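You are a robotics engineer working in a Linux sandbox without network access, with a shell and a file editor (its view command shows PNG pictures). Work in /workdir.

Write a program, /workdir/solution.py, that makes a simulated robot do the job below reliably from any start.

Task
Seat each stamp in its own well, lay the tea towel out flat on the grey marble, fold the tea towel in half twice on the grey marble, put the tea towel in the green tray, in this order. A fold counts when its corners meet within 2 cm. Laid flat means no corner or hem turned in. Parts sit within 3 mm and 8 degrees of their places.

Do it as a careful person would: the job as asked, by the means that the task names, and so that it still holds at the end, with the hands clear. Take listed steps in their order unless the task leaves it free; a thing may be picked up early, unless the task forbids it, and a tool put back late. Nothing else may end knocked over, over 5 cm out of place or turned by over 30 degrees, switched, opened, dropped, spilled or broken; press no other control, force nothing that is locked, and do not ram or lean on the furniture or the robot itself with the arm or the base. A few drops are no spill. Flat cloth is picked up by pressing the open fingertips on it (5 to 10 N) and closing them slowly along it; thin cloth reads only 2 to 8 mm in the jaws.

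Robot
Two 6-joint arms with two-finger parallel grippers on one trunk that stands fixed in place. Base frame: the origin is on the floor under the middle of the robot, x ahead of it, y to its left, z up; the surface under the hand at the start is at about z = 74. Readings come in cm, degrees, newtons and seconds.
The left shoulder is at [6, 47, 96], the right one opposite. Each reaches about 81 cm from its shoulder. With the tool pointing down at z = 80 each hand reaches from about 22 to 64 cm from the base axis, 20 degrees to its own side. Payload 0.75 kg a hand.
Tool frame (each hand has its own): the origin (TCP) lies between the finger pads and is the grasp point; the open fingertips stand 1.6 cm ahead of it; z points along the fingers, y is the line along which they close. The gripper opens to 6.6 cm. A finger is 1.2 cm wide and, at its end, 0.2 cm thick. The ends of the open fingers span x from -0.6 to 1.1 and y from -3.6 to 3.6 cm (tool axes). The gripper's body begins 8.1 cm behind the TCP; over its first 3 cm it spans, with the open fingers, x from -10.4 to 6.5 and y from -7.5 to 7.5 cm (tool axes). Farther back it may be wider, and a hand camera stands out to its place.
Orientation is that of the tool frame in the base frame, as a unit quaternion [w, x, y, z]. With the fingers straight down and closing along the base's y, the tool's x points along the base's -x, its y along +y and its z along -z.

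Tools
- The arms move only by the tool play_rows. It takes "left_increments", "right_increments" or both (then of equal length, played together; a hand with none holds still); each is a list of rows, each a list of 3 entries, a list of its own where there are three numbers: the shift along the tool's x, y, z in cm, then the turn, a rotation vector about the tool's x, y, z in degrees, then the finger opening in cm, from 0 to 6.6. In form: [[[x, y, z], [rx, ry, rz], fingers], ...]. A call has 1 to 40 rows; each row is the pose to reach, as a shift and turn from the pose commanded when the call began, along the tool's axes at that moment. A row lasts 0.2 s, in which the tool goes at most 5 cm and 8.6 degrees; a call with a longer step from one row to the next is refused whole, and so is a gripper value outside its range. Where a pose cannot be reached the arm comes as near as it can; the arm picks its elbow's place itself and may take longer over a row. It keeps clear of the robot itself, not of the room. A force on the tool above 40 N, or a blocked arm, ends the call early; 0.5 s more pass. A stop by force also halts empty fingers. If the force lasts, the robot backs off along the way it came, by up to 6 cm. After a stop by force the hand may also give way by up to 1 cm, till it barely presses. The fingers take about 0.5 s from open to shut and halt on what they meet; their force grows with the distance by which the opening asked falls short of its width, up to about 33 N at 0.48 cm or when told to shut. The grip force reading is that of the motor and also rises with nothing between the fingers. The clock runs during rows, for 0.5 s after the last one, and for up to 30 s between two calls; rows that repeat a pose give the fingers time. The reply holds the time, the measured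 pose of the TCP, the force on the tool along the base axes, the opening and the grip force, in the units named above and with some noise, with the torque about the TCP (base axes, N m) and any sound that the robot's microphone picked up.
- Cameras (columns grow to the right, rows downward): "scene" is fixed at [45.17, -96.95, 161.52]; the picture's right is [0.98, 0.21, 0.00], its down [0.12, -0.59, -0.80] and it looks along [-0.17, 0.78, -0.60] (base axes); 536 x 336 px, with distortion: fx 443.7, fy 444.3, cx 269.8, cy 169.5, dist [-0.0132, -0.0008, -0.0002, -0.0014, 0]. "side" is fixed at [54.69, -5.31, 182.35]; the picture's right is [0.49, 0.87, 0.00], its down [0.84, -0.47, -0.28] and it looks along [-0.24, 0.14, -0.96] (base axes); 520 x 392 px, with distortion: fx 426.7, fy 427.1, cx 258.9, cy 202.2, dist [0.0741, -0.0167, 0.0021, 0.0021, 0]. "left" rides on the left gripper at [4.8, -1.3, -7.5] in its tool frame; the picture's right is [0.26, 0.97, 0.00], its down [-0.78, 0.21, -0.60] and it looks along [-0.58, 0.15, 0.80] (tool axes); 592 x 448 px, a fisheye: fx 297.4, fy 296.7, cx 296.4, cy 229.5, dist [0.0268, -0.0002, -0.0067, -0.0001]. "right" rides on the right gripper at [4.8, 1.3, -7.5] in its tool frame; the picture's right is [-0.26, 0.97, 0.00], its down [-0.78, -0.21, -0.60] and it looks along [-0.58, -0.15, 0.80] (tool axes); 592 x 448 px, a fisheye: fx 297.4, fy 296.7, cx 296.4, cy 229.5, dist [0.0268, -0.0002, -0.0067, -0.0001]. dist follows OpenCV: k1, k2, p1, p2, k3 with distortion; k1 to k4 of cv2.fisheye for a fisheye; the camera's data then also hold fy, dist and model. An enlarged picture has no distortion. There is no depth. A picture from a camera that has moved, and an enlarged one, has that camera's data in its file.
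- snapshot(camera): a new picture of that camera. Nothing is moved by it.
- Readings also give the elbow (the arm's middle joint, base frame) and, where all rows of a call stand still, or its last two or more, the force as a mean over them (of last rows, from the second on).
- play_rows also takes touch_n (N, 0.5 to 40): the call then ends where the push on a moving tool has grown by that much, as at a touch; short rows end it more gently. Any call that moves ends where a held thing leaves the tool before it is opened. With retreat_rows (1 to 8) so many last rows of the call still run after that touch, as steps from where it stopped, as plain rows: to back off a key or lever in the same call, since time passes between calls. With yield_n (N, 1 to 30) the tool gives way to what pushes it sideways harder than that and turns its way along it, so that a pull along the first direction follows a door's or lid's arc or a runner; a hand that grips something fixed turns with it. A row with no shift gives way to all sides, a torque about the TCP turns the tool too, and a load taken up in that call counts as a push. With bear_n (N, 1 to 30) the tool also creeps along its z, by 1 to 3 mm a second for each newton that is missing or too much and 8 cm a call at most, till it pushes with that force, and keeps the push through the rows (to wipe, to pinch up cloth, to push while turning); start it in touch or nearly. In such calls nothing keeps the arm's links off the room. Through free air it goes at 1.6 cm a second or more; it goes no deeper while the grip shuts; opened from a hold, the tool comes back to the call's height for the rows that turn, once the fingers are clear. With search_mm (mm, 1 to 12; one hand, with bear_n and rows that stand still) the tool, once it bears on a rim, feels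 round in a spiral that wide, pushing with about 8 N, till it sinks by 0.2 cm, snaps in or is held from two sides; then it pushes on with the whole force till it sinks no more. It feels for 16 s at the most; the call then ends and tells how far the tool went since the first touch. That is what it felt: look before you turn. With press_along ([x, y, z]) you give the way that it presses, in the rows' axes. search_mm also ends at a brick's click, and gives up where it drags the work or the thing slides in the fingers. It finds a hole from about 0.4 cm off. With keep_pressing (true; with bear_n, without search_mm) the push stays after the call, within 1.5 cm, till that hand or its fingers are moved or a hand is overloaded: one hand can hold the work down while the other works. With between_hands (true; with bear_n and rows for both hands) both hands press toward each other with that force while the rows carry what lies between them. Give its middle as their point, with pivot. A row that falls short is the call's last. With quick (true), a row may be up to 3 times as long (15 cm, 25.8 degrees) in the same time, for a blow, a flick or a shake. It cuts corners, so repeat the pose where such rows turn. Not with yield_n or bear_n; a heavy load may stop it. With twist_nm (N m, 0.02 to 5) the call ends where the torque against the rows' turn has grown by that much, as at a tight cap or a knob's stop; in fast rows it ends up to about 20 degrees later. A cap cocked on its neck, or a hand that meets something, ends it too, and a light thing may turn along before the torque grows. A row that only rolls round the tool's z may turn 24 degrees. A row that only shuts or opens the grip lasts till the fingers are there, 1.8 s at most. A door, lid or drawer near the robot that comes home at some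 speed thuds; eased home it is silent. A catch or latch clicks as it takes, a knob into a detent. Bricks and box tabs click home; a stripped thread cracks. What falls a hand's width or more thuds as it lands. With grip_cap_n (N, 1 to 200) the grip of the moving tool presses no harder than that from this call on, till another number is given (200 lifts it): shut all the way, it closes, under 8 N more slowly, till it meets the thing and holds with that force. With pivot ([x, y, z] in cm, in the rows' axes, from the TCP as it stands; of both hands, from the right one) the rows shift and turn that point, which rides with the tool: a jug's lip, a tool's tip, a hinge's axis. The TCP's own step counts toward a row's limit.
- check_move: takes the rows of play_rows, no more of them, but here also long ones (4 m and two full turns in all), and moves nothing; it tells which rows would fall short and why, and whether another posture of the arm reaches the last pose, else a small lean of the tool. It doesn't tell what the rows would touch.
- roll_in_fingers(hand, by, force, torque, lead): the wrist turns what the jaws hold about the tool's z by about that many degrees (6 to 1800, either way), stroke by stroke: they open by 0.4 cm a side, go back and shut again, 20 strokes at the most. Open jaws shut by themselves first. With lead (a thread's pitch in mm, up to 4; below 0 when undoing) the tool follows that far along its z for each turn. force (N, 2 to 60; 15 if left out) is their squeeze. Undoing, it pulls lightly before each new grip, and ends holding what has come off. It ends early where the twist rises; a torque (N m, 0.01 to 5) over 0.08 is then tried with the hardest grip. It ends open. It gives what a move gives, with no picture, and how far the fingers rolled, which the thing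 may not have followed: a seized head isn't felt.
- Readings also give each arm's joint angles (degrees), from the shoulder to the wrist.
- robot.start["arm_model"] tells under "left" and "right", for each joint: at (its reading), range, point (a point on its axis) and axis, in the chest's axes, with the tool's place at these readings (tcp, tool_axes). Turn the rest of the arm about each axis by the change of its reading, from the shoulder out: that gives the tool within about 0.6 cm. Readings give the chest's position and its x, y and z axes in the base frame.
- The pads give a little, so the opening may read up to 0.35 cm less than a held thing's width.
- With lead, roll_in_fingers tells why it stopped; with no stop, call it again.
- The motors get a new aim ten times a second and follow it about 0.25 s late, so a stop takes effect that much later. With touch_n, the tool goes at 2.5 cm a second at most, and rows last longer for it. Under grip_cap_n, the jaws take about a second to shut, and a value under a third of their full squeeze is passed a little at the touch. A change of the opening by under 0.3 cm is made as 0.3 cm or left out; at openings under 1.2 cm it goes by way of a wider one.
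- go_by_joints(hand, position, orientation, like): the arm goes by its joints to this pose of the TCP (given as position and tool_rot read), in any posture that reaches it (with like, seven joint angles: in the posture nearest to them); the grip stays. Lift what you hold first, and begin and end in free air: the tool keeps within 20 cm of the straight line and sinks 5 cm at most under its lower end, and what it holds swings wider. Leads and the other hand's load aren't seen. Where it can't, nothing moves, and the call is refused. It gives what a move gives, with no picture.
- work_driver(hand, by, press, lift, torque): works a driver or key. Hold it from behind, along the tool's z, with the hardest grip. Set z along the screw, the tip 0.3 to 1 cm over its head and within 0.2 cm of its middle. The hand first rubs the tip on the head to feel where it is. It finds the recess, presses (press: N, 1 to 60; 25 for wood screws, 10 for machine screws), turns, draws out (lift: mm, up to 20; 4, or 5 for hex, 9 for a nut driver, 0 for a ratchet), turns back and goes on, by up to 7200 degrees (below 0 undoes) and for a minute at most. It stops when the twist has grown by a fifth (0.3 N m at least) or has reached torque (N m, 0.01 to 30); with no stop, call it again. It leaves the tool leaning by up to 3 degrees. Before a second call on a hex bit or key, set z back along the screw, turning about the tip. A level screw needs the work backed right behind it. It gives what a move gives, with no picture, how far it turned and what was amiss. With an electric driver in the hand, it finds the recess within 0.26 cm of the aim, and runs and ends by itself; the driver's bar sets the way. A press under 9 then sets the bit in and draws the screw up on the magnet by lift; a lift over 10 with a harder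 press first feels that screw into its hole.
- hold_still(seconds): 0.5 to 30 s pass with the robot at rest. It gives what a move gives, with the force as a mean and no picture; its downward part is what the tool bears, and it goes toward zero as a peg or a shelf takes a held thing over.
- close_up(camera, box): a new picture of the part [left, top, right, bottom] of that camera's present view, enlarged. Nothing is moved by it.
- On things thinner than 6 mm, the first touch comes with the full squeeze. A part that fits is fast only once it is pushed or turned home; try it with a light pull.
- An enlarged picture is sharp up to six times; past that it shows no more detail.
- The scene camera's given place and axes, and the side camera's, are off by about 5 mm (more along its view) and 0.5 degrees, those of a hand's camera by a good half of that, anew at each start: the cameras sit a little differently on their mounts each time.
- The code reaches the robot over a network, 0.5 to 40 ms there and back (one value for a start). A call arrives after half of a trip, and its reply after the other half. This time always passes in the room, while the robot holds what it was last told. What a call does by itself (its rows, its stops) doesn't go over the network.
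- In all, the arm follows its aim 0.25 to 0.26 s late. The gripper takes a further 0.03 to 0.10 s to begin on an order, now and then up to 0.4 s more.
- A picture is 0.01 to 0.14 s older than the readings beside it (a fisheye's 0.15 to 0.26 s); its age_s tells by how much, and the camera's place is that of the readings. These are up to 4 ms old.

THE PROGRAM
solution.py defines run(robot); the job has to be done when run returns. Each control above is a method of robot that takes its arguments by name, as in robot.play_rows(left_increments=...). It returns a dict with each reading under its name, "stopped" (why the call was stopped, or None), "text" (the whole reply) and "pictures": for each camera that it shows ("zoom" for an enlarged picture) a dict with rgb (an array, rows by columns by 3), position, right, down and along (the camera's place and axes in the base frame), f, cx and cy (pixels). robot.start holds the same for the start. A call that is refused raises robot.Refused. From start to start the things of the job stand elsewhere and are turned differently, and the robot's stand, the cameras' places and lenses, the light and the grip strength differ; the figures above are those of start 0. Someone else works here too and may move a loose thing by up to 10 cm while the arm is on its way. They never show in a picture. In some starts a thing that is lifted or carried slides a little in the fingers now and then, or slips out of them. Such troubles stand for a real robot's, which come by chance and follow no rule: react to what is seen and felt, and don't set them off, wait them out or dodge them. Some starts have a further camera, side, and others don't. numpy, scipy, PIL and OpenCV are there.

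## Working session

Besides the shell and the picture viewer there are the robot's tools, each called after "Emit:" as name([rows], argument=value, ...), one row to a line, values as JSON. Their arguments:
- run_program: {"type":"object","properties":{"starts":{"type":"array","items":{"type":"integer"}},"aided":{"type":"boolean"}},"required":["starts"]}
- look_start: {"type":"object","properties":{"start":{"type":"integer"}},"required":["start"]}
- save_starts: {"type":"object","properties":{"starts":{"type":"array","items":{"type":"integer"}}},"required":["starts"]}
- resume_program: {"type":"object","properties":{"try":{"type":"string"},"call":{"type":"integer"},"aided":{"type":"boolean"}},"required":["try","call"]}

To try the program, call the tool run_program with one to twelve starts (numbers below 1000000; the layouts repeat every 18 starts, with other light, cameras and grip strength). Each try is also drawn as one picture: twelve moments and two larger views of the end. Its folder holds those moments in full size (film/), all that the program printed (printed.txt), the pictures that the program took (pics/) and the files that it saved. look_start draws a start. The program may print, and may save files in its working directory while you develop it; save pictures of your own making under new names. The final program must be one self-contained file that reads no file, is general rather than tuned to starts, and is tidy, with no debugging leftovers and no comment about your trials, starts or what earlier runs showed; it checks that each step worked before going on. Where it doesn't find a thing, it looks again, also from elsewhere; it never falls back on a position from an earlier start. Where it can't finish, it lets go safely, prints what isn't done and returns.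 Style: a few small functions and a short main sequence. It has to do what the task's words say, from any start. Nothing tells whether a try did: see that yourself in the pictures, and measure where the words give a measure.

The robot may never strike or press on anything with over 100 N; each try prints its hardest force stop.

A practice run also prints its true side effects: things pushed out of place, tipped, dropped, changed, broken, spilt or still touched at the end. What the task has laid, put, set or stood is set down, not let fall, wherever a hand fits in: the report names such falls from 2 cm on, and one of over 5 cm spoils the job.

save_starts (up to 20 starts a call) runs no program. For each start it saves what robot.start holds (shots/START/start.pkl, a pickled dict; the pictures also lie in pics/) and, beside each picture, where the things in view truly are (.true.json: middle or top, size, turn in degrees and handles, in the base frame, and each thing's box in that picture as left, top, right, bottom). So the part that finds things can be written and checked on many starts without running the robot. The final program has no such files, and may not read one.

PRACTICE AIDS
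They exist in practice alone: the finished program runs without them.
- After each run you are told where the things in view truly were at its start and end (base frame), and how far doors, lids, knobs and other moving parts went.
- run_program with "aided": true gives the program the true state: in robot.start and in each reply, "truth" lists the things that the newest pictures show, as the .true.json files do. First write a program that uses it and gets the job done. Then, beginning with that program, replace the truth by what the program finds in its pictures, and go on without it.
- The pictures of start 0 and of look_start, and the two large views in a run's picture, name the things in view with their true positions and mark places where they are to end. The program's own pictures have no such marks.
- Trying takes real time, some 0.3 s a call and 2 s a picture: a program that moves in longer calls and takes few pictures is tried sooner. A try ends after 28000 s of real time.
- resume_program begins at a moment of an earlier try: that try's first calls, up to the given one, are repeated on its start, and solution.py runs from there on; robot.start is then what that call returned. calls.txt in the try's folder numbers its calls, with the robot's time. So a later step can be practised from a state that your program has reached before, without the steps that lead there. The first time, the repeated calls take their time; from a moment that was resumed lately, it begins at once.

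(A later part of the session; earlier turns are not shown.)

Emit:
run_program(starts=[0,1,2,6,8,9,10,11,12,14,15,16], aided=true)

```text
start 0: the program ran to its end; ended at 139 s after 92 calls; force stops 0; side effects: none; picture: runs/071_start0/film.png
truly, at the start (base frame, cm): round biscuit stamp middle [28.8, -30.0, 77.2], turned -2.0 degrees; square biscuit stamp middle [34.5, -14.3, 77.2], turned -65.0 degrees; six-sided biscuit stamp middle [33.1, -20.7, 77.2], turned -178.0 degrees; oval biscuit stamp middle [40.5, -20.7, 77.2], turned -116.0 degrees; three-sided biscuit stamp middle [35.0, -29.0, 77.2], turned -125.0 degrees; diamond biscuit stamp middle [27.0, -23.3, 77.2], turned 98.0 degrees; oblong biscuit stamp middle [41.7, -14.4, 77.2], turned 112.0 degrees; tea towel middle [40.2, 24.0, 75.6], its own corners [[40.7, 9.8, 74.1], [46.1, 22.7, 74.1], [33.3, 34.6, 74.1], [37.0, 27.4, 76.8]], 24% lying open; grey marble top [41.0, 15.0, 74.0], turned -90.0 degrees; towel tray top [39.8, 46.5, 74.4], turned -97.0 degrees; drying board middle [40.5, -21.5, 74.5], turned -90.0 degrees; stamp holder middle [50.8, -21.5, 75.8], turned -90.0 degrees; skinning box front clip middle [37.0, -35.1, 74.6], turned to 0.0 degrees (shut 0.0, open 90.0); green tray middle [39.8, 46.5, 75.1], turned -97.0 degrees
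truly, at the end (base frame, cm): round biscuit stamp middle [28.8, -30.0, 77.2], turned -2.0 degrees; square biscuit stamp middle [34.5, -14.3, 77.2], turned -65.0 degrees; six-sided biscuit stamp middle [33.1, -20.7, 77.2], turned -178.0 degrees; oval biscuit stamp middle [40.5, -20.7, 77.2], turned -116.0 degrees; three-sided biscuit stamp middle [35.0, -29.0, 77.2], turned -125.0 degrees; diamond biscuit stamp middle [27.0, -23.3, 77.2], turned 98.0 degrees; oblong biscuit stamp middle [41.7, -14.4, 77.2], turned 112.0 degrees; tea towel middle [27.4, -9.9, 76.8], its own corners [[30.0, -22.9, 79.6], [27.5, 0.7, 77.4], [34.1, -1.2, 74.5], [24.5, -12.2, 75.1]], 20% lying open; grey marble top [41.0, 15.0, 74.0], turned -90.0 degrees; towel tray top [30.9, 6.9, 74.4], turned -96.0 degrees; grid middle [30.5, -64.0, 76.4], turned -90.0 degrees; skinning box back clip middle [37.0, -49.8, 74.6], turned to 0.0 degrees (shut 0.0, open 90.0); skinning box right clip middle [26.7, -42.5, 74.6], turned to 0.0 degrees (shut 0.0, open 90.0); skinning box middle [46.0, -64.0, 77.5], turned -90.0 degrees; skinning box lid middle [37.0, -42.5, 75.7], turned -180.0 degrees; skinning box front clip middle [37.0, -35.1, 74.6], turned to 0.0 degrees (shut 0.0, open 90.0)
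truly, parts that move: skinning box front clip turns from 0 (shut) to 90 (open) degrees: 0 at the start, 0 to 0 on the way, 0 at the end; skinning box back clip turns from 0 (shut) to 90 (open) degrees: 0 at the start, 0 to 0 on the way, 0 at the end; skinning box right clip turns from 0 (shut) to 90 (open) degrees: 0 at the start, 0 to 0 on the way, 0 at the end; second window handle turns from 0 (shut) to 90 (open) degrees: 0 at the start, 0 to 0 on the way, 0 at the end

start 1: the program ran to its end; ended at 398 s after 233 calls; force stops 0; side effects: none; picture: runs/071_start1/film.png
truly, at the start (base frame, cm): round biscuit stamp middle [28.3, -16.9, 77.2], turned 33.0 degrees; square biscuit stamp middle [36.5, -2.5, 77.2], turned -56.0 degrees; six-sided biscuit stamp middle [35.4, -11.0, 77.2], turned 71.0 degrees; oval biscuit stamp middle [40.9, -20.3, 77.2], turned -6.0 degrees; three-sided biscuit stamp middle [35.0, -19.0, 77.2], turned -125.0 degrees; diamond biscuit stamp middle [27.3, -4.8, 77.2], turned 128.0 degrees; oblong biscuit stamp middle [40.7, -11.5, 77.2], turned -80.0 degrees; tea towel middle [39.9, 30.8, 75.8], its own corners [[41.3, 16.2, 74.1], [45.8, 30.3, 74.1], [33.0, 41.7, 74.1], [35.0, 32.3, 75.6]], 21% lying open; grey marble top [41.0, 25.0, 74.0], turned -90.0 degrees; towel tray top [39.2, 56.6, 74.4], turned -83.0 degrees; drying board middle [40.5, -11.5, 74.5], turned -90.0 degrees; stamp holder middle [50.8, -11.5, 75.8], turned -90.0 degrees; skinning box front clip middle [37.0, -25.1, 74.6], turned to 0.0 degrees (shut 0.0, open 90.0); skinning box lid middle [37.0, -32.5, 75.7], turned -180.0 degrees; skinning box right clip middle [26.7, -32.5, 74.6], turned to 0.0 degrees (shut 0.0, open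 90.0); skinning box left clip middle [47.3, -32.5, 74.6], turned to 0.0 degrees (shut 0.0, open 90.0)
truly, at the end (base frame, cm): round biscuit stamp middle [28.3, -16.9, 77.2], turned 33.0 degrees; square biscuit stamp middle [36.5, -2.5, 77.2], turned -56.0 degrees; six-sided biscuit stamp middle [35.4, -11.0, 77.2], turned 71.0 degrees; oval biscuit stamp middle [40.9, -20.3, 77.2], turned -6.0 degrees; three-sided biscuit stamp middle [35.0, -19.0, 77.2], turned -125.0 degrees; diamond biscuit stamp middle [27.3, -4.8, 77.2], turned 128.0 degrees; oblong biscuit stamp middle [40.7, -11.5, 77.2], turned -80.0 degrees; tea towel middle [37.6, 59.8, 75.5], its own corners [[33.0, 50.0, 74.7], [31.2, 54.3, 74.8], [30.4, 46.8, 74.5], [29.4, 56.8, 74.5]], 26% lying open; grey marble top [41.0, 25.0, 74.0], turned -90.0 degrees; towel tray top [39.2, 56.6, 74.4], turned -83.0 degrees; grid middle [30.5, -54.0, 76.4], turned -90.0 degrees; tray middle [32.0, -74.5, 74.8], turned -90.0 degrees; skinning box middle [46.0, -54.0, 77.5], turned -90.0 degrees; skinning box back clip middle [37.0, -39.8, 74.6], turned to 0.0 degrees (shut 0.0, open 90.0); green tray middle [39.2, 56.6, 75.1], turned -83.0 degrees; skinning box right clip middle [26.7, -32.5, 74.6], turned to 0.0 degrees (shut 0.0, open 90.0)
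truly, parts that move: skinning box front clip turns from 0 (shut) to 90 (open) degrees: 0 at the start, 0 to 0 on the way, 0 at the end; skinning box right clip turns from 0 (shut) to 90 (open) degrees: 0 at the start, 0 to 0 on the way, 0 at the end; skinning box left clip turns from 0 (shut) to 90 (open) degrees: 0 at the start, 0 to 0 on the way, 0 at the end; skinning box back clip turns from 0 (shut) to 90 (open) degrees: 0 at the start, 0 to 0 on the way, 0 at the end

start 2: the program ran to its end; ended at 114 s after 86 calls; force stops 0; side effects: tea towel is still touched; picture: runs/071_start2/film.png
truly, at the start (base frame, cm): round biscuit stamp middle [28.0, -18.7, 77.2], turned -90.0 degrees; square biscuit stamp middle [40.8, -17.9, 77.2], turned -83.0 degrees; six-sided biscuit stamp middle [29.8, -11.9, 77.2], turned -71.0 degrees; oval biscuit stamp middle [35.8, -2.7, 77.2], turned -148.0 degrees; three-sided biscuit stamp middle [35.0, -19.1, 77.2], turned -125.0 degrees; diamond biscuit stamp middle [28.0, -4.3, 77.2], turned -120.0 degrees; oblong biscuit stamp middle [41.3, -6.9, 77.2], turned -108.0 degrees; tea towel middle [37.9, 28.4, 75.8], its own corners [[39.0, 15.1, 74.1], [43.9, 29.3, 74.1], [32.1, 39.6, 74.1], [32.9, 31.1, 76.6]], 20% lying open; grey marble top [41.0, 25.0, 74.0], turned -90.0 degrees; towel tray top [39.6, 56.6, 74.4], turned -78.0 degrees; drying board middle [40.5, -11.5, 74.5], turned -90.0 degrees; stamp holder middle [50.8, -11.5, 75.8], turned -90.0 degrees; skinning box front clip middle [37.0, -25.1, 74.6], turned to 0.0 degrees (shut 0.0, open 90.0); skinning box lid middle [37.0, -32.5, 75.7], turned -180.0 degrees; skinning box right clip middle [26.7, -32.5, 74.6], turned to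 0.0 degrees (shut 0.0, open 90.0); green tray middle [39.6, 56.6, 75.1], turned -78.0 degrees
truly, at the end (base frame, cm): round biscuit stamp middle [28.0, -18.7, 77.2], turned -90.0 degrees; square biscuit stamp middle [40.8, -17.9, 77.2], turned -83.0 degrees; six-sided biscuit stamp middle [29.8, -11.9, 77.2], turned -71.0 degrees; oval biscuit stamp middle [35.8, -2.7, 77.2], turned -148.0 degrees; three-sided biscuit stamp middle [35.0, -19.1, 77.2], turned -125.0 degrees; diamond biscuit stamp middle [28.0, -4.3, 77.2], turned -120.0 degrees; oblong biscuit stamp middle [41.3, -6.9, 77.2], turned -108.0 degrees; tea towel middle [23.6, 3.9, 75.8], its own corners [[29.3, 10.8, 74.1], [17.5, 7.7, 80.8], [18.2, -10.7, 67.2], [17.6, 6.0, 68.7]], 19% lying open; grey marble top [41.0, 25.0, 74.0], turned -90.0 degrees; towel tray top [39.6, 56.6, 74.4], turned -78.0 degrees; grid middle [30.5, -54.0, 76.4], turned -90.0 degrees; tray middle [32.0, -74.5, 74.8], turned -90.0 degrees; skinning box middle [46.0, -54.0, 77.5], turned -90.0 degrees; skinning box back clip middle [37.0, -39.9, 74.6], turned to 0.0 degrees (shut 0.0, open 90.0); skinning box right clip middle [26.7, -32.5, 74.6], turned to 0.0 degrees (shut 0.0, open 90.0); skinning box lid middle [37.0, -32.5, 75.7], turned -180.0 degrees
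truly, parts that move: skinning box front clip turns from 0 (shut) to 90 (open) degrees: 0 at the start, 0 to 0 on the way, 0 at the end; skinning box right clip turns from 0 (shut) to 90 (open) degrees: 0 at the start, 0 to 0 on the way, 0 at the end; skinning box back clip turns from 0 (shut) to 90 (open) degrees: 0 at the start, 0 to 0 on the way, 0 at the end; skinning box left clip turns from 0 (shut) to 90 (open) degrees: 0 at the start, 0 to 0 on the way, 0 at the end

start 6: the program ran to its end; ended at 219 s after 119 calls; force stops 0; side effects: none; picture: runs/071_start6/film.png
truly, at the start (base frame, cm): round biscuit stamp middle [28.4, -30.8, 77.2], turned -160.0 degrees; square biscuit stamp middle [34.5, -14.3, 77.2], turned -65.0 degrees; six-sided biscuit stamp middle [28.5, -24.8, 77.2], turned 102.0 degrees; oval biscuit stamp middle [40.2, -13.2, 77.2], turned 96.0 degrees; three-sided biscuit stamp middle [35.0, -29.1, 77.2], turned -125.0 degrees; diamond biscuit stamp middle [28.0, -14.3, 77.2], turned -120.0 degrees; oblong biscuit stamp middle [35.4, -20.5, 77.2], turned -69.0 degrees; tea towel middle [42.5, 19.7, 75.9], its own corners [[41.1, 5.9, 74.1], [47.6, 18.4, 74.1], [37.0, 32.1, 74.1], [38.9, 23.2, 76.8]], 22% lying open; grey marble top [41.0, 15.0, 74.0], turned -90.0 degrees; towel tray top [39.9, 48.6, 74.4], turned -92.0 degrees; drying board middle [40.5, -21.5, 74.5], turned -90.0 degrees; stamp holder middle [50.8, -21.5, 75.8], turned -90.0 degrees; skinning box front clip middle [37.0, -35.1, 74.6], turned to 0.0 degrees (shut 0.0, open 90.0)
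truly, at the end (base frame, cm): round biscuit stamp middle [28.4, -30.8, 77.2], turned -160.0 degrees; square biscuit stamp middle [34.5, -14.3, 77.2], turned -65.0 degrees; six-sided biscuit stamp middle [28.5, -24.8, 77.2], turned 102.0 degrees; oval biscuit stamp middle [40.2, -13.2, 77.2], turned 96.0 degrees; three-sided biscuit stamp middle [35.0, -29.1, 77.2], turned -125.0 degrees; diamond biscuit stamp middle [28.0, -14.3, 77.2], turned -120.0 degrees; oblong biscuit stamp middle [35.4, -20.5, 77.2], turned -69.0 degrees; tea towel middle [38.8, 16.2, 75.1], its own corners [[38.4, 24.3, 78.4], [29.1, 16.2, 74.5], [21.5, 6.4, 74.1], [50.9, 17.2, 74.1]], 32% lying open; grey marble top [41.0, 15.0, 74.0], turned -90.0 degrees; towel tray top [39.9, 48.6, 74.4], turned -92.0 degrees; grid middle [30.5, -64.0, 76.4], turned -90.0 degrees; skinning box back clip middle [37.0, -49.9, 74.6], turned to 0.0 degrees (shut 0.0, open 90.0); skinning box right clip middle [26.7, -42.5, 74.6], turned to 0.0 degrees (shut 0.0, open 90.0); skinning box middle [46.0, -64.0, 77.5], turned -90.0 degrees; skinning box lid middle [37.0, -42.5, 75.7], turned -180.0 degrees; skinning box front clip middle [37.0, -35.1, 74.6], turned to 0.0 degrees (shut 0.0, open 90.0)
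truly, parts that move: skinning box front clip turns from 0 (shut) to 90 (open) degrees: 0 at the start, 0 to 0 on the way, 0 at the end; skinning box back clip turns from 0 (shut) to 90 (open) degrees: 0 at the start, 0 to 0 on the way, 0 at the end; skinning box right clip turns from 0 (shut) to 90 (open) degrees: 0 at the start, 0 to 0 on the way, 0 at the end; second window handle turns from 0 (shut) to 90 (open) degrees: 0 at the start, 0 to 0 on the way, 0 at the end

start 8: the program ran to its end; ended at 233 s after 154 calls; force stops 0; side effects: none; picture: runs/071_start8/film.png
truly, at the start (base frame, cm): round biscuit stamp middle [28.0, -38.7, 77.2], turned -90.0 degrees; square biscuit stamp middle [34.5, -24.3, 77.2], turned -65.0 degrees; six-sided biscuit stamp middle [28.0, -31.5, 77.2], turned -75.0 degrees; oval biscuit stamp middle [34.5, -31.5, 77.2], turned -40.0 degrees; three-sided biscuit stamp middle [35.0, -39.1, 77.2], turned -125.0 degrees; diamond biscuit stamp middle [28.0, -24.3, 77.2], turned -120.0 degrees; oblong biscuit stamp middle [40.7, -27.4, 77.2], turned 66.0 degrees; tea towel middle [36.1, 6.6, 76.0], its own corners [[38.2, -7.8, 74.1], [41.7, 5.4, 74.1], [28.4, 16.1, 74.1], [32.7, 9.0, 77.0]], 21% lying open; grey marble top [41.0, 5.0, 74.0], turned -90.0 degrees; towel tray top [40.8, 36.4, 74.4], turned -88.0 degrees; stamp holder middle [50.8, -31.5, 75.8], turned -90.0 degrees; drying board middle [40.5, -31.5, 74.5], turned -90.0 degrees; skinning box front clip middle [37.0, -45.1, 74.6], turned to 0.0 degrees (shut 0.0, open 90.0); skinning box left clip middle [47.3, -52.5, 74.6], turned to 0.0 degrees (shut 0.0, open 90.0); skinning box lid middle [37.0, -52.5, 75.7], turned -180.0 degrees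; skinning box back clip middle [37.0, -59.9, 74.6], turned to 0.0 degrees (shut 0.0, open 90.0)
truly, at the end (base frame, cm): round biscuit stamp middle [28.0, -38.7, 77.2], turned -90.0 degrees; square biscuit stamp middle [34.5, -24.3, 77.2], turned -65.0 degrees; six-sided biscuit stamp middle [28.0, -31.5, 77.2], turned -75.0 degrees; oval biscuit stamp middle [34.5, -31.5, 77.2], turned -40.0 degrees; three-sided biscuit stamp middle [35.0, -39.1, 77.2], turned -125.0 degrees; diamond biscuit stamp middle [28.0, -24.3, 77.2], turned -120.0 degrees; oblong biscuit stamp middle [40.7, -27.4, 77.2], turned 66.0 degrees; tea towel middle [41.1, 2.5, 74.2], its own corners [[55.1, -20.0, 74.1], [58.2, 22.3, 74.1], [27.4, 26.0, 74.6], [24.9, -18.3, 74.1]], 96% lying open; grey marble top [41.0, 5.0, 74.0], turned -90.0 degrees; towel tray top [40.8, 36.4, 74.4], turned -88.0 degrees; skinning box right clip middle [26.7, -52.5, 74.6], turned to 0.0 degrees (shut 0.0, open 90.0); skinning box back clip middle [37.0, -59.9, 74.6], turned to 0.0 degrees (shut 0.0, open 90.0); skinning box lid middle [37.0, -52.5, 75.7], turned -180.0 degrees; grid middle [30.5, -74.0, 76.4], turned -90.0 degrees; skinning box front clip middle [37.0, -45.1, 74.6], turned to 0.0 degrees (shut 0.0, open 90.0); stamp holder middle [50.8, -31.5, 75.8], turned -90.0 degrees
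truly, parts that move: skinning box front clip turns from 0 (shut) to 90 (open) degrees: 0 at the start, 0 to 0 on the way, 0 at the end; skinning box left clip turns from 0 (shut) to 90 (open) degrees: 0 at the start, 0 to 0 on the way, 0 at the end; skinning box back clip turns from 0 (shut) to 90 (open) degrees: 0 at the start, 0 to 0 on the way, 0 at the end; skinning box right clip turns from 0 (shut) to 90 (open) degrees: 0 at the start, 0 to 0 on the way, 0 at the end; second window handle turns from 0 (shut) to 90 (open) degrees: 0 at the start, 0 to 0 on the way, 0 at the end

start 9: the program ran to its end; ended at 241 s after 131 calls; force stops 0; side effects: none; picture: runs/071_start9/film.png
truly, at the start (base frame, cm): round biscuit stamp middle [28.0, -28.7, 77.2], turned -90.0 degrees; square biscuit stamp middle [40.1, -12.8, 77.2], turned -52.0 degrees; six-sided biscuit stamp middle [28.0, -21.5, 77.2], turned -75.0 degrees; oval biscuit stamp middle [34.5, -21.5, 77.2], turned -40.0 degrees; three-sided biscuit stamp middle [35.0, -29.1, 77.2], turned -125.0 degrees; diamond biscuit stamp middle [28.0, -14.3, 77.2], turned -120.0 degrees; oblong biscuit stamp middle [40.7, -21.5, 77.2], turned -80.0 degrees; tea towel middle [37.7, 21.2, 75.9], its own corners [[38.7, 8.0, 74.1], [43.0, 22.6, 74.1], [29.7, 32.1, 74.1], [35.6, 23.5, 77.4]], 20% lying open; grey marble top [41.0, 15.0, 74.0], turned -90.0 degrees; towel tray top [39.4, 48.3, 74.4], turned -84.0 degrees; drying board middle [40.5, -21.5, 74.5], turned -90.0 degrees; stamp holder middle [50.8, -21.5, 75.8], turned -90.0 degrees; skinning box front clip middle [37.0, -35.1, 74.6], turned to 0.0 degrees (shut 0.0, open 90.0); skinning box lid middle [37.0, -42.5,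 75.7], turned -180.0 degrees; skinning box right clip middle [26.7, -42.5, 74.6], turned to 0.0 degrees (shut 0.0, open 90.0); skinning box left clip middle [47.3, -42.5, 74.6], turned to 0.0 degrees (shut 0.0, open 90.0)
truly, at the end (base frame, cm): round biscuit stamp middle [28.0, -28.7, 77.2], turned -90.0 degrees; square biscuit stamp middle [40.1, -12.8, 77.2], turned -52.0 degrees; six-sided biscuit stamp middle [28.0, -21.5, 77.2], turned -75.0 degrees; oval biscuit stamp middle [34.5, -21.5, 77.2], turned -40.0 degrees; three-sided biscuit stamp middle [35.0, -29.1, 77.2], turned -125.0 degrees; diamond biscuit stamp middle [28.0, -14.3, 77.2], turned -120.0 degrees; oblong biscuit stamp middle [40.7, -21.5, 77.2], turned -80.0 degrees; tea towel middle [38.1, 15.5, 75.4], its own corners [[37.4, 24.6, 76.0], [33.7, 12.1, 74.2], [24.7, 3.5, 74.1], [46.8, 21.8, 74.5]], 26% lying open; grey marble top [41.0, 15.0, 74.0], turned -90.0 degrees; towel tray top [39.4, 48.3, 74.4], turned -84.0 degrees; grid middle [30.5, -64.0, 76.4], turned -90.0 degrees; skinning box back clip middle [37.0, -49.9, 74.6], turned to 0.0 degrees (shut 0.0, open 90.0); skinning box right clip middle [26.7, -42.5, 74.6], turned to 0.0 degrees (shut 0.0, open 90.0); skinning box middle [46.0, -64.0, 77.5], turned -90.0 degrees; skinning box lid middle [37.0, -42.5, 75.7], turned -180.0 degrees; skinning box front clip middle [37.0, -35.1, 74.6], turned to 0.0 degrees (shut 0.0, open 90.0)
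truly, parts that move: skinning box front clip turns from 0 (shut) to 90 (open) degrees: 0 at the start, 0 to 0 on the way, 0 at the end; skinning box right clip turns from 0 (shut) to 90 (open) degrees: 0 at the start, 0 to 0 on the way, 0 at the end; skinning box left clip turns from 0 (shut) to 90 (open) degrees: 0 at the start, 0 to 0 on the way, 0 at the end; skinning box back clip turns from 0 (shut) to 90 (open) degrees: 0 at the start, 0 to 0 on the way, 0 at the end; second window handle turns from 0 (shut) to 90 (open) degrees: 0 at the start, 0 to 0 on the way, 0 at the end

start 10: the program ran to its end; ended at 357 s after 222 calls; force stops 0; side effects: tea towel is still touched; picture: runs/071_start10/film.png
truly, at the start (base frame, cm): round biscuit stamp middle [28.0, -28.7, 77.2], turned -90.0 degrees; square biscuit stamp middle [34.5, -14.3, 77.2], turned -65.0 degrees; six-sided biscuit stamp middle [27.8, -22.8, 77.2], turned -129.0 degrees; oval biscuit stamp middle [34.5, -21.5, 77.2], turned -40.0 degrees; three-sided biscuit stamp middle [35.0, -29.1, 77.2], turned -125.0 degrees; diamond biscuit stamp middle [28.0, -14.3, 77.2], turned -120.0 degrees; oblong biscuit stamp middle [40.7, -21.5, 77.2], turned -80.0 degrees; tea towel middle [36.2, 18.1, 75.9], its own corners [[38.4, 4.9, 74.1], [42.3, 17.3, 74.1], [29.1, 28.1, 74.1], [32.6, 19.4, 77.5]], 21% lying open; grey marble top [41.0, 15.0, 74.0], turned -90.0 degrees; towel tray top [41.4, 49.3, 74.4], turned -91.0 degrees; drying board middle [40.5, -21.5, 74.5], turned -90.0 degrees; stamp holder middle [50.8, -21.5, 75.8], turned -90.0 degrees; skinning box front clip middle [37.0, -35.1, 74.6], turned to 0.0 degrees (shut 0.0, open 90.0); skinning box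 lid middle [37.0, -42.5, 75.7], turned -180.0 degrees; skinning box right clip middle [26.7, -42.5, 74.6], turned to 0.0 degrees (shut 0.0, open 90.0); skinning box left clip middle [47.3, -42.5, 74.6], turned to 0.0 degrees (shut 0.0, open 90.0)
truly, at the end (base frame, cm): round biscuit stamp middle [28.0, -28.7, 77.2], turned -90.0 degrees; square biscuit stamp middle [34.5, -14.3, 77.2], turned -65.0 degrees; six-sided biscuit stamp middle [27.8, -22.8, 77.2], turned -129.0 degrees; oval biscuit stamp middle [34.5, -21.5, 77.2], turned -40.0 degrees; three-sided biscuit stamp middle [35.0, -29.1, 77.2], turned -125.0 degrees; oblong biscuit stamp middle [40.7, -21.5, 77.2], turned -80.0 degrees; tea towel middle [41.2, 14.0, 74.4], its own corners [[63.0, 4.3, 74.2], [44.4, 38.8, 74.1], [18.3, 21.8, 74.0], [35.3, -8.1, 74.1]], 83% lying open; grey marble top [41.0, 15.0, 74.0], turned -90.0 degrees; towel tray top [41.4, 49.3, 74.4], turned -91.0 degrees; green tray middle [41.4, 49.3, 75.1], turned -91.0 degrees; yellow t-shirt middle [65.4, 49.7, 77.1], its own corners (two of the hem, then the upper outer ends) [[68.6, 50.8, 74.9], [66.0, 51.5, 74.1], [59.6, 58.3, 74.1], [68.1, 39.7, 74.2]], the middle of its top edge [61.0, 48.0, 74.2], 21% lying open; drying board middle [40.5, -21.5, 74.5], turned -90.0 degrees; stamp holder middle [50.8, -21.5, 75.8], turned -90.0 degrees
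truly, parts that move: skinning box front clip turns from 0 (shut) to 90 (open) degrees: 0 at the start, 0 to 0 on the way, 0 at the end; skinning box right clip turns from 0 (shut) to 90 (open) degrees: 0 at the start, 0 to 0 on the way, 0 at the end; skinning box left clip turns from 0 (shut) to 90 (open) degrees: 0 at the start, 0 to 0 on the way, 0 at the end; skinning box back clip turns from 0 (shut) to 90 (open) degrees: 0 at the start, 0 to 0 on the way, 0 at the end; second window handle turns from 0 (shut) to 90 (open) degrees: 0 at the start, 0 to 0 on the way, 0 at the end

start 11: the program ran to its end; ended at 220 s after 119 calls; force stops 0; side effects: none; picture: runs/071_start11/film.png
truly, at the start (base frame, cm): round biscuit stamp middle [27.8, -30.9, 77.2], turned 30.0 degrees; square biscuit stamp middle [35.4, -16.0, 77.2], turned -8.0 degrees; six-sided biscuit stamp middle [28.0, -21.5, 77.2], turned -75.0 degrees; oval biscuit stamp middle [33.9, -26.2, 77.2], turned -84.0 degrees; three-sided biscuit stamp middle [40.7, -30.3, 77.2], turned 64.0 degrees; diamond biscuit stamp middle [29.0, -14.8, 77.2], turned 111.0 degrees; oblong biscuit stamp middle [41.6, -20.2, 77.2], turned -113.0 degrees; tea towel middle [36.1, 17.8, 76.0], its own corners [[37.5, 4.4, 74.1], [41.8, 17.6, 74.1], [28.6, 26.4, 74.1], [32.1, 16.2, 77.8]], 20% lying open; grey marble top [41.0, 15.0, 74.0], turned -90.0 degrees; towel tray top [40.5, 49.0, 74.4], turned -88.0 degrees; drying board middle [40.5, -21.5, 74.5], turned -90.0 degrees; stamp holder middle [50.8, -21.5, 75.8], turned -90.0 degrees; skinning box front clip middle [37.0, -35.1, 74.6], turned to 0.0 degrees (shut 0.0, open 90.0); skinning box lid middle [37.0, -42.5, 75.7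], turned -180.0 degrees; green tray middle [40.5, 49.0, 75.1], turned -88.0 degrees; skinning box left clip middle [47.3, -42.5, 74.6], turned to 0.0 degrees (shut 0.0, open 90.0)
truly, at the end (base frame, cm): round biscuit stamp middle [27.8, -30.9, 77.2], turned 30.0 degrees; square biscuit stamp middle [35.4, -16.0, 77.2], turned -8.0 degrees; six-sided biscuit stamp middle [28.0, -21.5, 77.2], turned -75.0 degrees; oval biscuit stamp middle [33.9, -26.2, 77.2], turned -84.0 degrees; three-sided biscuit stamp middle [40.7, -30.3, 77.2], turned 64.0 degrees; diamond biscuit stamp middle [29.0, -14.8, 77.2], turned 111.0 degrees; oblong biscuit stamp middle [41.6, -20.2, 77.2], turned -113.0 degrees; tea towel middle [39.8, 17.1, 75.1], its own corners [[38.2, 26.1, 79.1], [37.8, 19.3, 74.1], [26.6, 0.9, 74.1], [50.4, 19.4, 74.2]], 29% lying open; grey marble top [41.0, 15.0, 74.0], turned -90.0 degrees; towel tray top [40.5, 49.0, 74.4], turned -88.0 degrees; grid middle [30.5, -64.0, 76.4], turned -90.0 degrees; skinning box back clip middle [37.0, -49.9, 74.6], turned to 0.0 degrees (shut 0.0, open 90.0); skinning box right clip middle [26.7, -42.5, 74.6], turned to 0.0 degrees (shut 0.0, open 90.0); skinning box middle [46.0, -64.0, 77.5], turned -90.0 degrees; skinning box lid middle [37.0, -42.5, 75.7], turned -180.0 degrees; skinning box front clip middle [37.0, -35.1, 74.6], turned to 0.0 degrees (shut 0.0, open 90.0)
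truly, parts that move: skinning box front clip turns from 0 (shut) to 90 (open) degrees: 0 at the start, 0 to 0 on the way, 0 at the end; skinning box left clip turns from 0 (shut) to 90 (open) degrees: 0 at the start, 0 to 0 on the way, 0 at the end; skinning box back clip turns from 0 (shut) to 90 (open) degrees: 0 at the start, 0 to 0 on the way, 0 at the end; skinning box right clip turns from 0 (shut) to 90 (open) degrees: 0 at the start, 0 to 0 on the way, 0 at the end; second window handle turns from 0 (shut) to 90 (open) degrees: 0 at the start, 0 to 0 on the way, 0 at the end

start 12: the program ran to its end; ended at 414 s after 239 calls; force stops 0; side effects: none; picture: runs/071_start12/film.png
truly, at the start (base frame, cm): round biscuit stamp middle [27.1, -26.4, 77.2], turned -32.0 degrees; square biscuit stamp middle [41.4, -15.5, 77.2], turned -179.0 degrees; six-sided biscuit stamp middle [41.4, -28.4, 77.2], turned -1.0 degrees; oval biscuit stamp middle [34.5, -21.5, 77.2], turned -40.0 degrees; three-sided biscuit stamp middle [33.3, -29.0, 77.2], turned -171.0 degrees; diamond biscuit stamp middle [28.0, -14.3, 77.2], turned -120.0 degrees; oblong biscuit stamp middle [40.7, -21.5, 77.2], turned -80.0 degrees; tea towel middle [40.5, 22.2, 75.9], its own corners [[41.2, 8.1, 74.1], [46.8, 20.7, 74.1], [35.6, 32.8, 74.1], [34.4, 24.4, 75.4]], 21% lying open; grey marble top [41.0, 15.0, 74.0], turned -90.0 degrees; towel tray top [40.1, 47.8, 74.4], turned -93.0 degrees; drying board middle [40.5, -21.5, 74.5], turned -90.0 degrees; stamp holder middle [50.8, -21.5, 75.8], turned -90.0 degrees; skinning box front clip middle [37.0, -35.1, 74.6], turned to 0.0 degrees (shut 0.0, open 90.0); skinning box lid middle [37.0, -42.5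, 75.7], turned -180.0 degrees; skinning box right clip middle [26.7, -42.5, 74.6], turned to 0.0 degrees (shut 0.0, open 90.0); green tray middle [40.1, 47.8, 75.1], turned -93.0 degrees
truly, at the end (base frame, cm): round biscuit stamp middle [27.1, -26.4, 77.2], turned -32.0 degrees; square biscuit stamp middle [41.4, -15.5, 77.2], turned -179.0 degrees; six-sided biscuit stamp middle [41.4, -28.4, 77.2], turned -1.0 degrees; oval biscuit stamp middle [34.5, -21.5, 77.2], turned -40.0 degrees; three-sided biscuit stamp middle [33.3, -29.0, 77.2], turned -171.0 degrees; diamond biscuit stamp middle [28.0, -14.3, 77.2], turned -120.0 degrees; oblong biscuit stamp middle [40.7, -21.5, 77.2], turned -80.0 degrees; tea towel middle [38.3, 50.2, 75.1], its own corners [[45.7, 42.1, 74.5], [53.0, 49.7, 75.1], [48.0, 39.4, 75.8], [48.9, 46.6, 74.7]], 29% lying open; grey marble top [41.0, 15.0, 74.0], turned -90.0 degrees; towel tray top [40.1, 47.8, 74.4], turned -93.0 degrees; grid middle [30.5, -64.0, 76.4], turned -90.0 degrees; skinning box back clip middle [37.0, -49.9, 74.6], turned to 0.0 degrees (shut 0.0, open 90.0); skinning box right clip middle [26.7, -42.5, 74.6], turned to 0.0 degrees (shut 0.0, open 90.0); skinning box middle [46.0, -64.0, 77.5], turned -90.0 degrees; skinning box lid middle [37.0, -42.5, 75.7], turned -180.0 degrees; green tray middle [40.1, 47.8, 75.1], turned -93.0 degrees
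truly, parts that move: skinning box front clip turns from 0 (shut) to 90 (open) degrees: 0 at the start, 0 to 0 on the way, 0 at the end; skinning box right clip turns from 0 (shut) to 90 (open) degrees: 0 at the start, 0 to 0 on the way, 0 at the end; skinning box back clip turns from 0 (shut) to 90 (open) degrees: 0 at the start, 0 to 0 on the way, 0 at the end; second window handle turns from 0 (shut) to 90 (open) degrees: 0 at the start, 0 to 0 on the way, 0 at the end; skinning box left clip turns from 0 (shut) to 90 (open) degrees: 0 at the start, 0 to 0 on the way, 0 at the end

start 14: the program ran to its end; ended at 424 s after 248 calls; force stops 0; side effects: none; picture: runs/071_start14/film.png
truly, at the start (base frame, cm): round biscuit stamp middle [28.0, -28.7, 77.2], turned -90.0 degrees; square biscuit stamp middle [41.3, -13.2, 77.2], turned -43.0 degrees; six-sided biscuit stamp middle [28.0, -21.5, 77.2], turned -75.0 degrees; oval biscuit stamp middle [34.5, -21.5, 77.2], turned -40.0 degrees; three-sided biscuit stamp middle [35.1, -13.3, 77.2], turned -162.0 degrees; diamond biscuit stamp middle [28.0, -14.3, 77.2], turned -120.0 degrees; oblong biscuit stamp middle [39.8, -29.8, 77.2], turned 3.0 degrees; tea towel middle [42.9, 23.4, 75.9], its own corners [[41.9, 9.3, 74.1], [48.7, 23.0, 74.1], [36.9, 34.3, 74.1], [35.0, 26.7, 74.5]], 20% lying open; grey marble top [41.0, 15.0, 74.0], turned -90.0 degrees; towel tray top [41.1, 48.9, 74.4], turned -87.0 degrees; drying board middle [40.5, -21.5, 74.5], turned -90.0 degrees; stamp holder middle [50.8, -21.5, 75.8], turned -90.0 degrees; skinning box front clip middle [37.0, -35.1, 74.6], turned to 0.0 degrees (shut 0.0, open 90.0); green tray middle [41.1, 48.9, 75.1],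 turned -87.0 degrees; skinning box lid middle [37.0, -42.5, 75.7], turned -180.0 degrees; skinning box right clip middle [26.7, -42.5, 74.6], turned to 0.0 degrees (shut 0.0, open 90.0)
truly, at the end (base frame, cm): round biscuit stamp middle [28.0, -28.7, 77.2], turned -90.0 degrees; square biscuit stamp middle [41.3, -13.2, 77.2], turned -43.0 degrees; six-sided biscuit stamp middle [28.0, -21.5, 77.2], turned -75.0 degrees; oval biscuit stamp middle [34.5, -21.5, 77.2], turned -40.0 degrees; three-sided biscuit stamp middle [35.1, -13.3, 77.2], turned -162.0 degrees; diamond biscuit stamp middle [28.0, -14.3, 77.2], turned -120.0 degrees; oblong biscuit stamp middle [39.8, -29.8, 77.2], turned 3.0 degrees; tea towel middle [42.4, 49.0, 75.2], its own corners [[34.5, 39.2, 76.4], [29.2, 45.0, 75.0], [34.7, 37.7, 77.1], [32.5, 47.4, 74.8]], 26% lying open; grey marble top [41.0, 15.0, 74.0], turned -90.0 degrees; towel tray top [41.1, 48.9, 74.4], turned -87.0 degrees; grid middle [30.5, -64.0, 76.4], turned -90.0 degrees; skinning box back clip middle [37.0, -49.9, 74.6], turned to 0.0 degrees (shut 0.0, open 90.0); skinning box right clip middle [26.7, -42.5, 74.6], turned to 0.0 degrees (shut 0.0, open 90.0); skinning box middle [46.0, -64.0, 77.5], turned -90.0 degrees; skinning box lid middle [37.0, -42.5, 75.7], turned -180.0 degrees; green tray middle [41.1, 48.9, 75.1], turned -87.0 degrees
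truly, parts that move: skinning box front clip turns from 0 (shut) to 90 (open) degrees: 0 at the start, 0 to 0 on the way, 0 at the end; skinning box right clip turns from 0 (shut) to 90 (open) degrees: 0 at the start, 0 to 0 on the way, 0 at the end; skinning box back clip turns from 0 (shut) to 90 (open) degrees: 0 at the start, 0 to 0 on the way, 0 at the end; second window handle turns from 0 (shut) to 90 (open) degrees: 0 at the start, 0 to 0 on the way, 0 at the end; skinning box left clip turns from 0 (shut) to 90 (open) degrees: 0 at the start, 0 to 0 on the way, 0 at the end

start 15: the program ran to its end; ended at 71 s after 64 calls; force stops 0; side effects: none; picture: runs/071_start15/film.png
truly, at the start (base frame, cm): round biscuit stamp middle [27.6, -25.4, 77.2], turned 52.0 degrees; square biscuit stamp middle [41.7, -29.4, 77.2], turned -114.0 degrees; six-sided biscuit stamp middle [36.5, -12.8, 77.2], turned -109.0 degrees; oval biscuit stamp middle [34.5, -21.5, 77.2], turned -40.0 degrees; three-sided biscuit stamp middle [35.0, -29.1, 77.2], turned -125.0 degrees; diamond biscuit stamp middle [29.6, -15.7, 77.2], turned 6.0 degrees; oblong biscuit stamp middle [41.7, -17.1, 77.2], turned 80.0 degrees; tea towel middle [38.7, 14.9, 76.0], its own corners [[40.0, 1.8, 74.1], [44.3, 13.2, 74.1], [32.3, 27.4, 74.1], [35.4, 17.8, 77.2]], 20% lying open; grey marble top [41.0, 15.0, 74.0], turned -90.0 degrees; towel tray top [40.6, 48.8, 74.4], turned -93.0 degrees; drying board middle [40.5, -21.5, 74.5], turned -90.0 degrees; stamp holder middle [50.8, -21.5, 75.8], turned -90.0 degrees; skinning box front clip middle [37.0, -35.1, 74.6], turned to 0.0 degrees (shut 0.0, open 90.0); green tray middle [40.6, 48.8, 75.1], turned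 -93.0 degrees; skinning box lid middle [37.0, -42.5, 75.7], turned -180.0 degrees; skinning box right clip middle [26.7, -42.5, 74.6], turned to 0.0 degrees (shut 0.0, open 90.0)
truly, at the end (base frame, cm): round biscuit stamp middle [27.6, -25.4, 77.2], turned 52.0 degrees; square biscuit stamp middle [41.7, -29.4, 77.2], turned -114.0 degrees; six-sided biscuit stamp middle [36.5, -12.8, 77.2], turned -109.0 degrees; oval biscuit stamp middle [34.5, -21.5, 77.2], turned -40.0 degrees; three-sided biscuit stamp middle [35.0, -29.1, 77.2], turned -125.0 degrees; diamond biscuit stamp middle [29.6, -15.7, 77.2], turned 6.0 degrees; oblong biscuit stamp middle [41.7, -17.1, 77.2], turned 80.0 degrees; tea towel middle [38.7, 14.9, 76.0], its own corners [[40.0, 1.8, 74.1], [44.3, 13.2, 74.1], [32.3, 27.4, 74.1], [35.4, 17.8, 77.2]], 20% lying open; grey marble top [41.0, 15.0, 74.0], turned -90.0 degrees; towel tray top [40.6, 48.8, 74.4], turned -93.0 degrees; grid middle [30.5, -64.0, 76.4], turned -90.0 degrees; skinning box back clip middle [37.0, -49.9, 74.6], turned to 0.0 degrees (shut 0.0, open 90.0); skinning box right clip middle [26.7, -42.5, 74.6], turned to 0.0 degrees (shut 0.0, open 90.0); skinning box middle [46.0, -64.0, 77.5], turned -90.0 degrees; skinning box lid middle [37.0, -42.5, 75.7], turned -180.0 degrees; skinning box front clip middle [37.0, -35.1, 74.6], turned to 0.0 degrees (shut 0.0, open 90.0)
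truly, parts that move: skinning box front clip turns from 0 (shut) to 90 (open) degrees: 0 at the start, 0 to 0 on the way, 0 at the end; skinning box right clip turns from 0 (shut) to 90 (open) degrees: 0 at the start, 0 to 0 on the way, 0 at the end; skinning box back clip turns from 0 (shut) to 90 (open) degrees: 0 at the start, 0 to 0 on the way, 0 at the end

start 16: the program ran to its end; ended at 428 s after 245 calls; force stops 0; side effects: none; picture: runs/071_start16/film.png
truly, at the start (base frame, cm): round biscuit stamp middle [28.0, -28.7, 77.2], turned -90.0 degrees; square biscuit stamp middle [34.3, -13.0, 77.2], turned 147.0 degrees; six-sided biscuit stamp middle [28.0, -21.5, 77.2], turned -75.0 degrees; oval biscuit stamp middle [39.7, -21.9, 77.2], turned -86.0 degrees; three-sided biscuit stamp middle [35.0, -29.1, 77.2], turned -125.0 degrees; diamond biscuit stamp middle [28.0, -14.3, 77.2], turned -120.0 degrees; oblong biscuit stamp middle [41.3, -15.2, 77.2], turned -5.0 degrees; tea towel middle [41.9, 20.6, 75.9], its own corners [[42.8, 7.1, 74.1], [48.3, 19.0, 74.1], [36.8, 33.2, 74.1], [36.0, 21.5, 76.1]], 21% lying open; grey marble top [41.0, 15.0, 74.0], turned -90.0 degrees; towel tray top [41.1, 46.8, 74.4], turned -93.0 degrees; drying board middle [40.5, -21.5, 74.5], turned -90.0 degrees; stamp holder middle [50.8, -21.5, 75.8], turned -90.0 degrees; skinning box front clip middle [37.0, -35.1, 74.6], turned to 0.0 degrees (shut 0.0, open 90.0); skinning box lid middle [37.0, -42.5, 75.7], turned -180.0 degrees; skinning box right clip middle [26.7, -42.5, 74.6], turned to 0.0 degrees (shut 0.0, open 90.0); skinning box left clip middle [47.3, -42.5, 74.6], turned to 0.0 degrees (shut 0.0, open 90.0)
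truly, at the end (base frame, cm): round biscuit stamp middle [28.0, -28.7, 77.2], turned -90.0 degrees; square biscuit stamp middle [34.3, -13.0, 77.2], turned 147.0 degrees; six-sided biscuit stamp middle [28.0, -21.5, 77.2], turned -75.0 degrees; oval biscuit stamp middle [39.7, -21.9, 77.2], turned -86.0 degrees; three-sided biscuit stamp middle [35.0, -29.1, 77.2], turned -125.0 degrees; diamond biscuit stamp middle [28.0, -14.3, 77.2], turned -120.0 degrees; oblong biscuit stamp middle [41.3, -15.2, 77.2], turned -5.0 degrees; tea towel middle [41.0, 47.5, 74.8], its own corners [[51.8, 40.0, 74.6], [50.3, 39.1, 74.7], [50.7, 38.8, 75.6], [51.4, 41.2, 74.8]], 26% lying open; grey marble top [41.0, 15.0, 74.0], turned -90.0 degrees; towel tray top [41.1, 46.8, 74.4], turned -93.0 degrees; grid middle [30.5, -64.0, 76.4], turned -90.0 degrees; skinning box back clip middle [37.0, -49.9, 74.6], turned to 0.0 degrees (shut 0.0, open 90.0); skinning box right clip middle [26.7, -42.5, 74.6], turned to 0.0 degrees (shut 0.0, open 90.0); skinning box middle [46.0, -64.0, 77.5], turned -90.0 degrees; skinning box lid middle [37.0, -42.5, 75.7], turned -180.0 degrees; green tray middle [41.1, 46.8, 75.1], turned -93.0 degrees
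truly, parts that move: skinning box front clip turns from 0 (shut) to 90 (open) degrees: 0 at the start, 0 to 0 on the way, 0 at the end; skinning box right clip turns from 0 (shut) to 90 (open) degrees: 0 at the start, 0 to 0 on the way, 0 at the end; skinning box left clip turns from 0 (shut) to 90 (open) degrees: 0 at the start, 0 to 0 on the way, 0 at the end; skinning box back clip turns from 0 (shut) to 90 (open) degrees: 0 at the start, 0 to 0 on the way, 0 at the end; second window handle turns from 0 (shut) to 90 (open) degrees: 0 at the start, 0 to 0 on the way, 0 at the end
```

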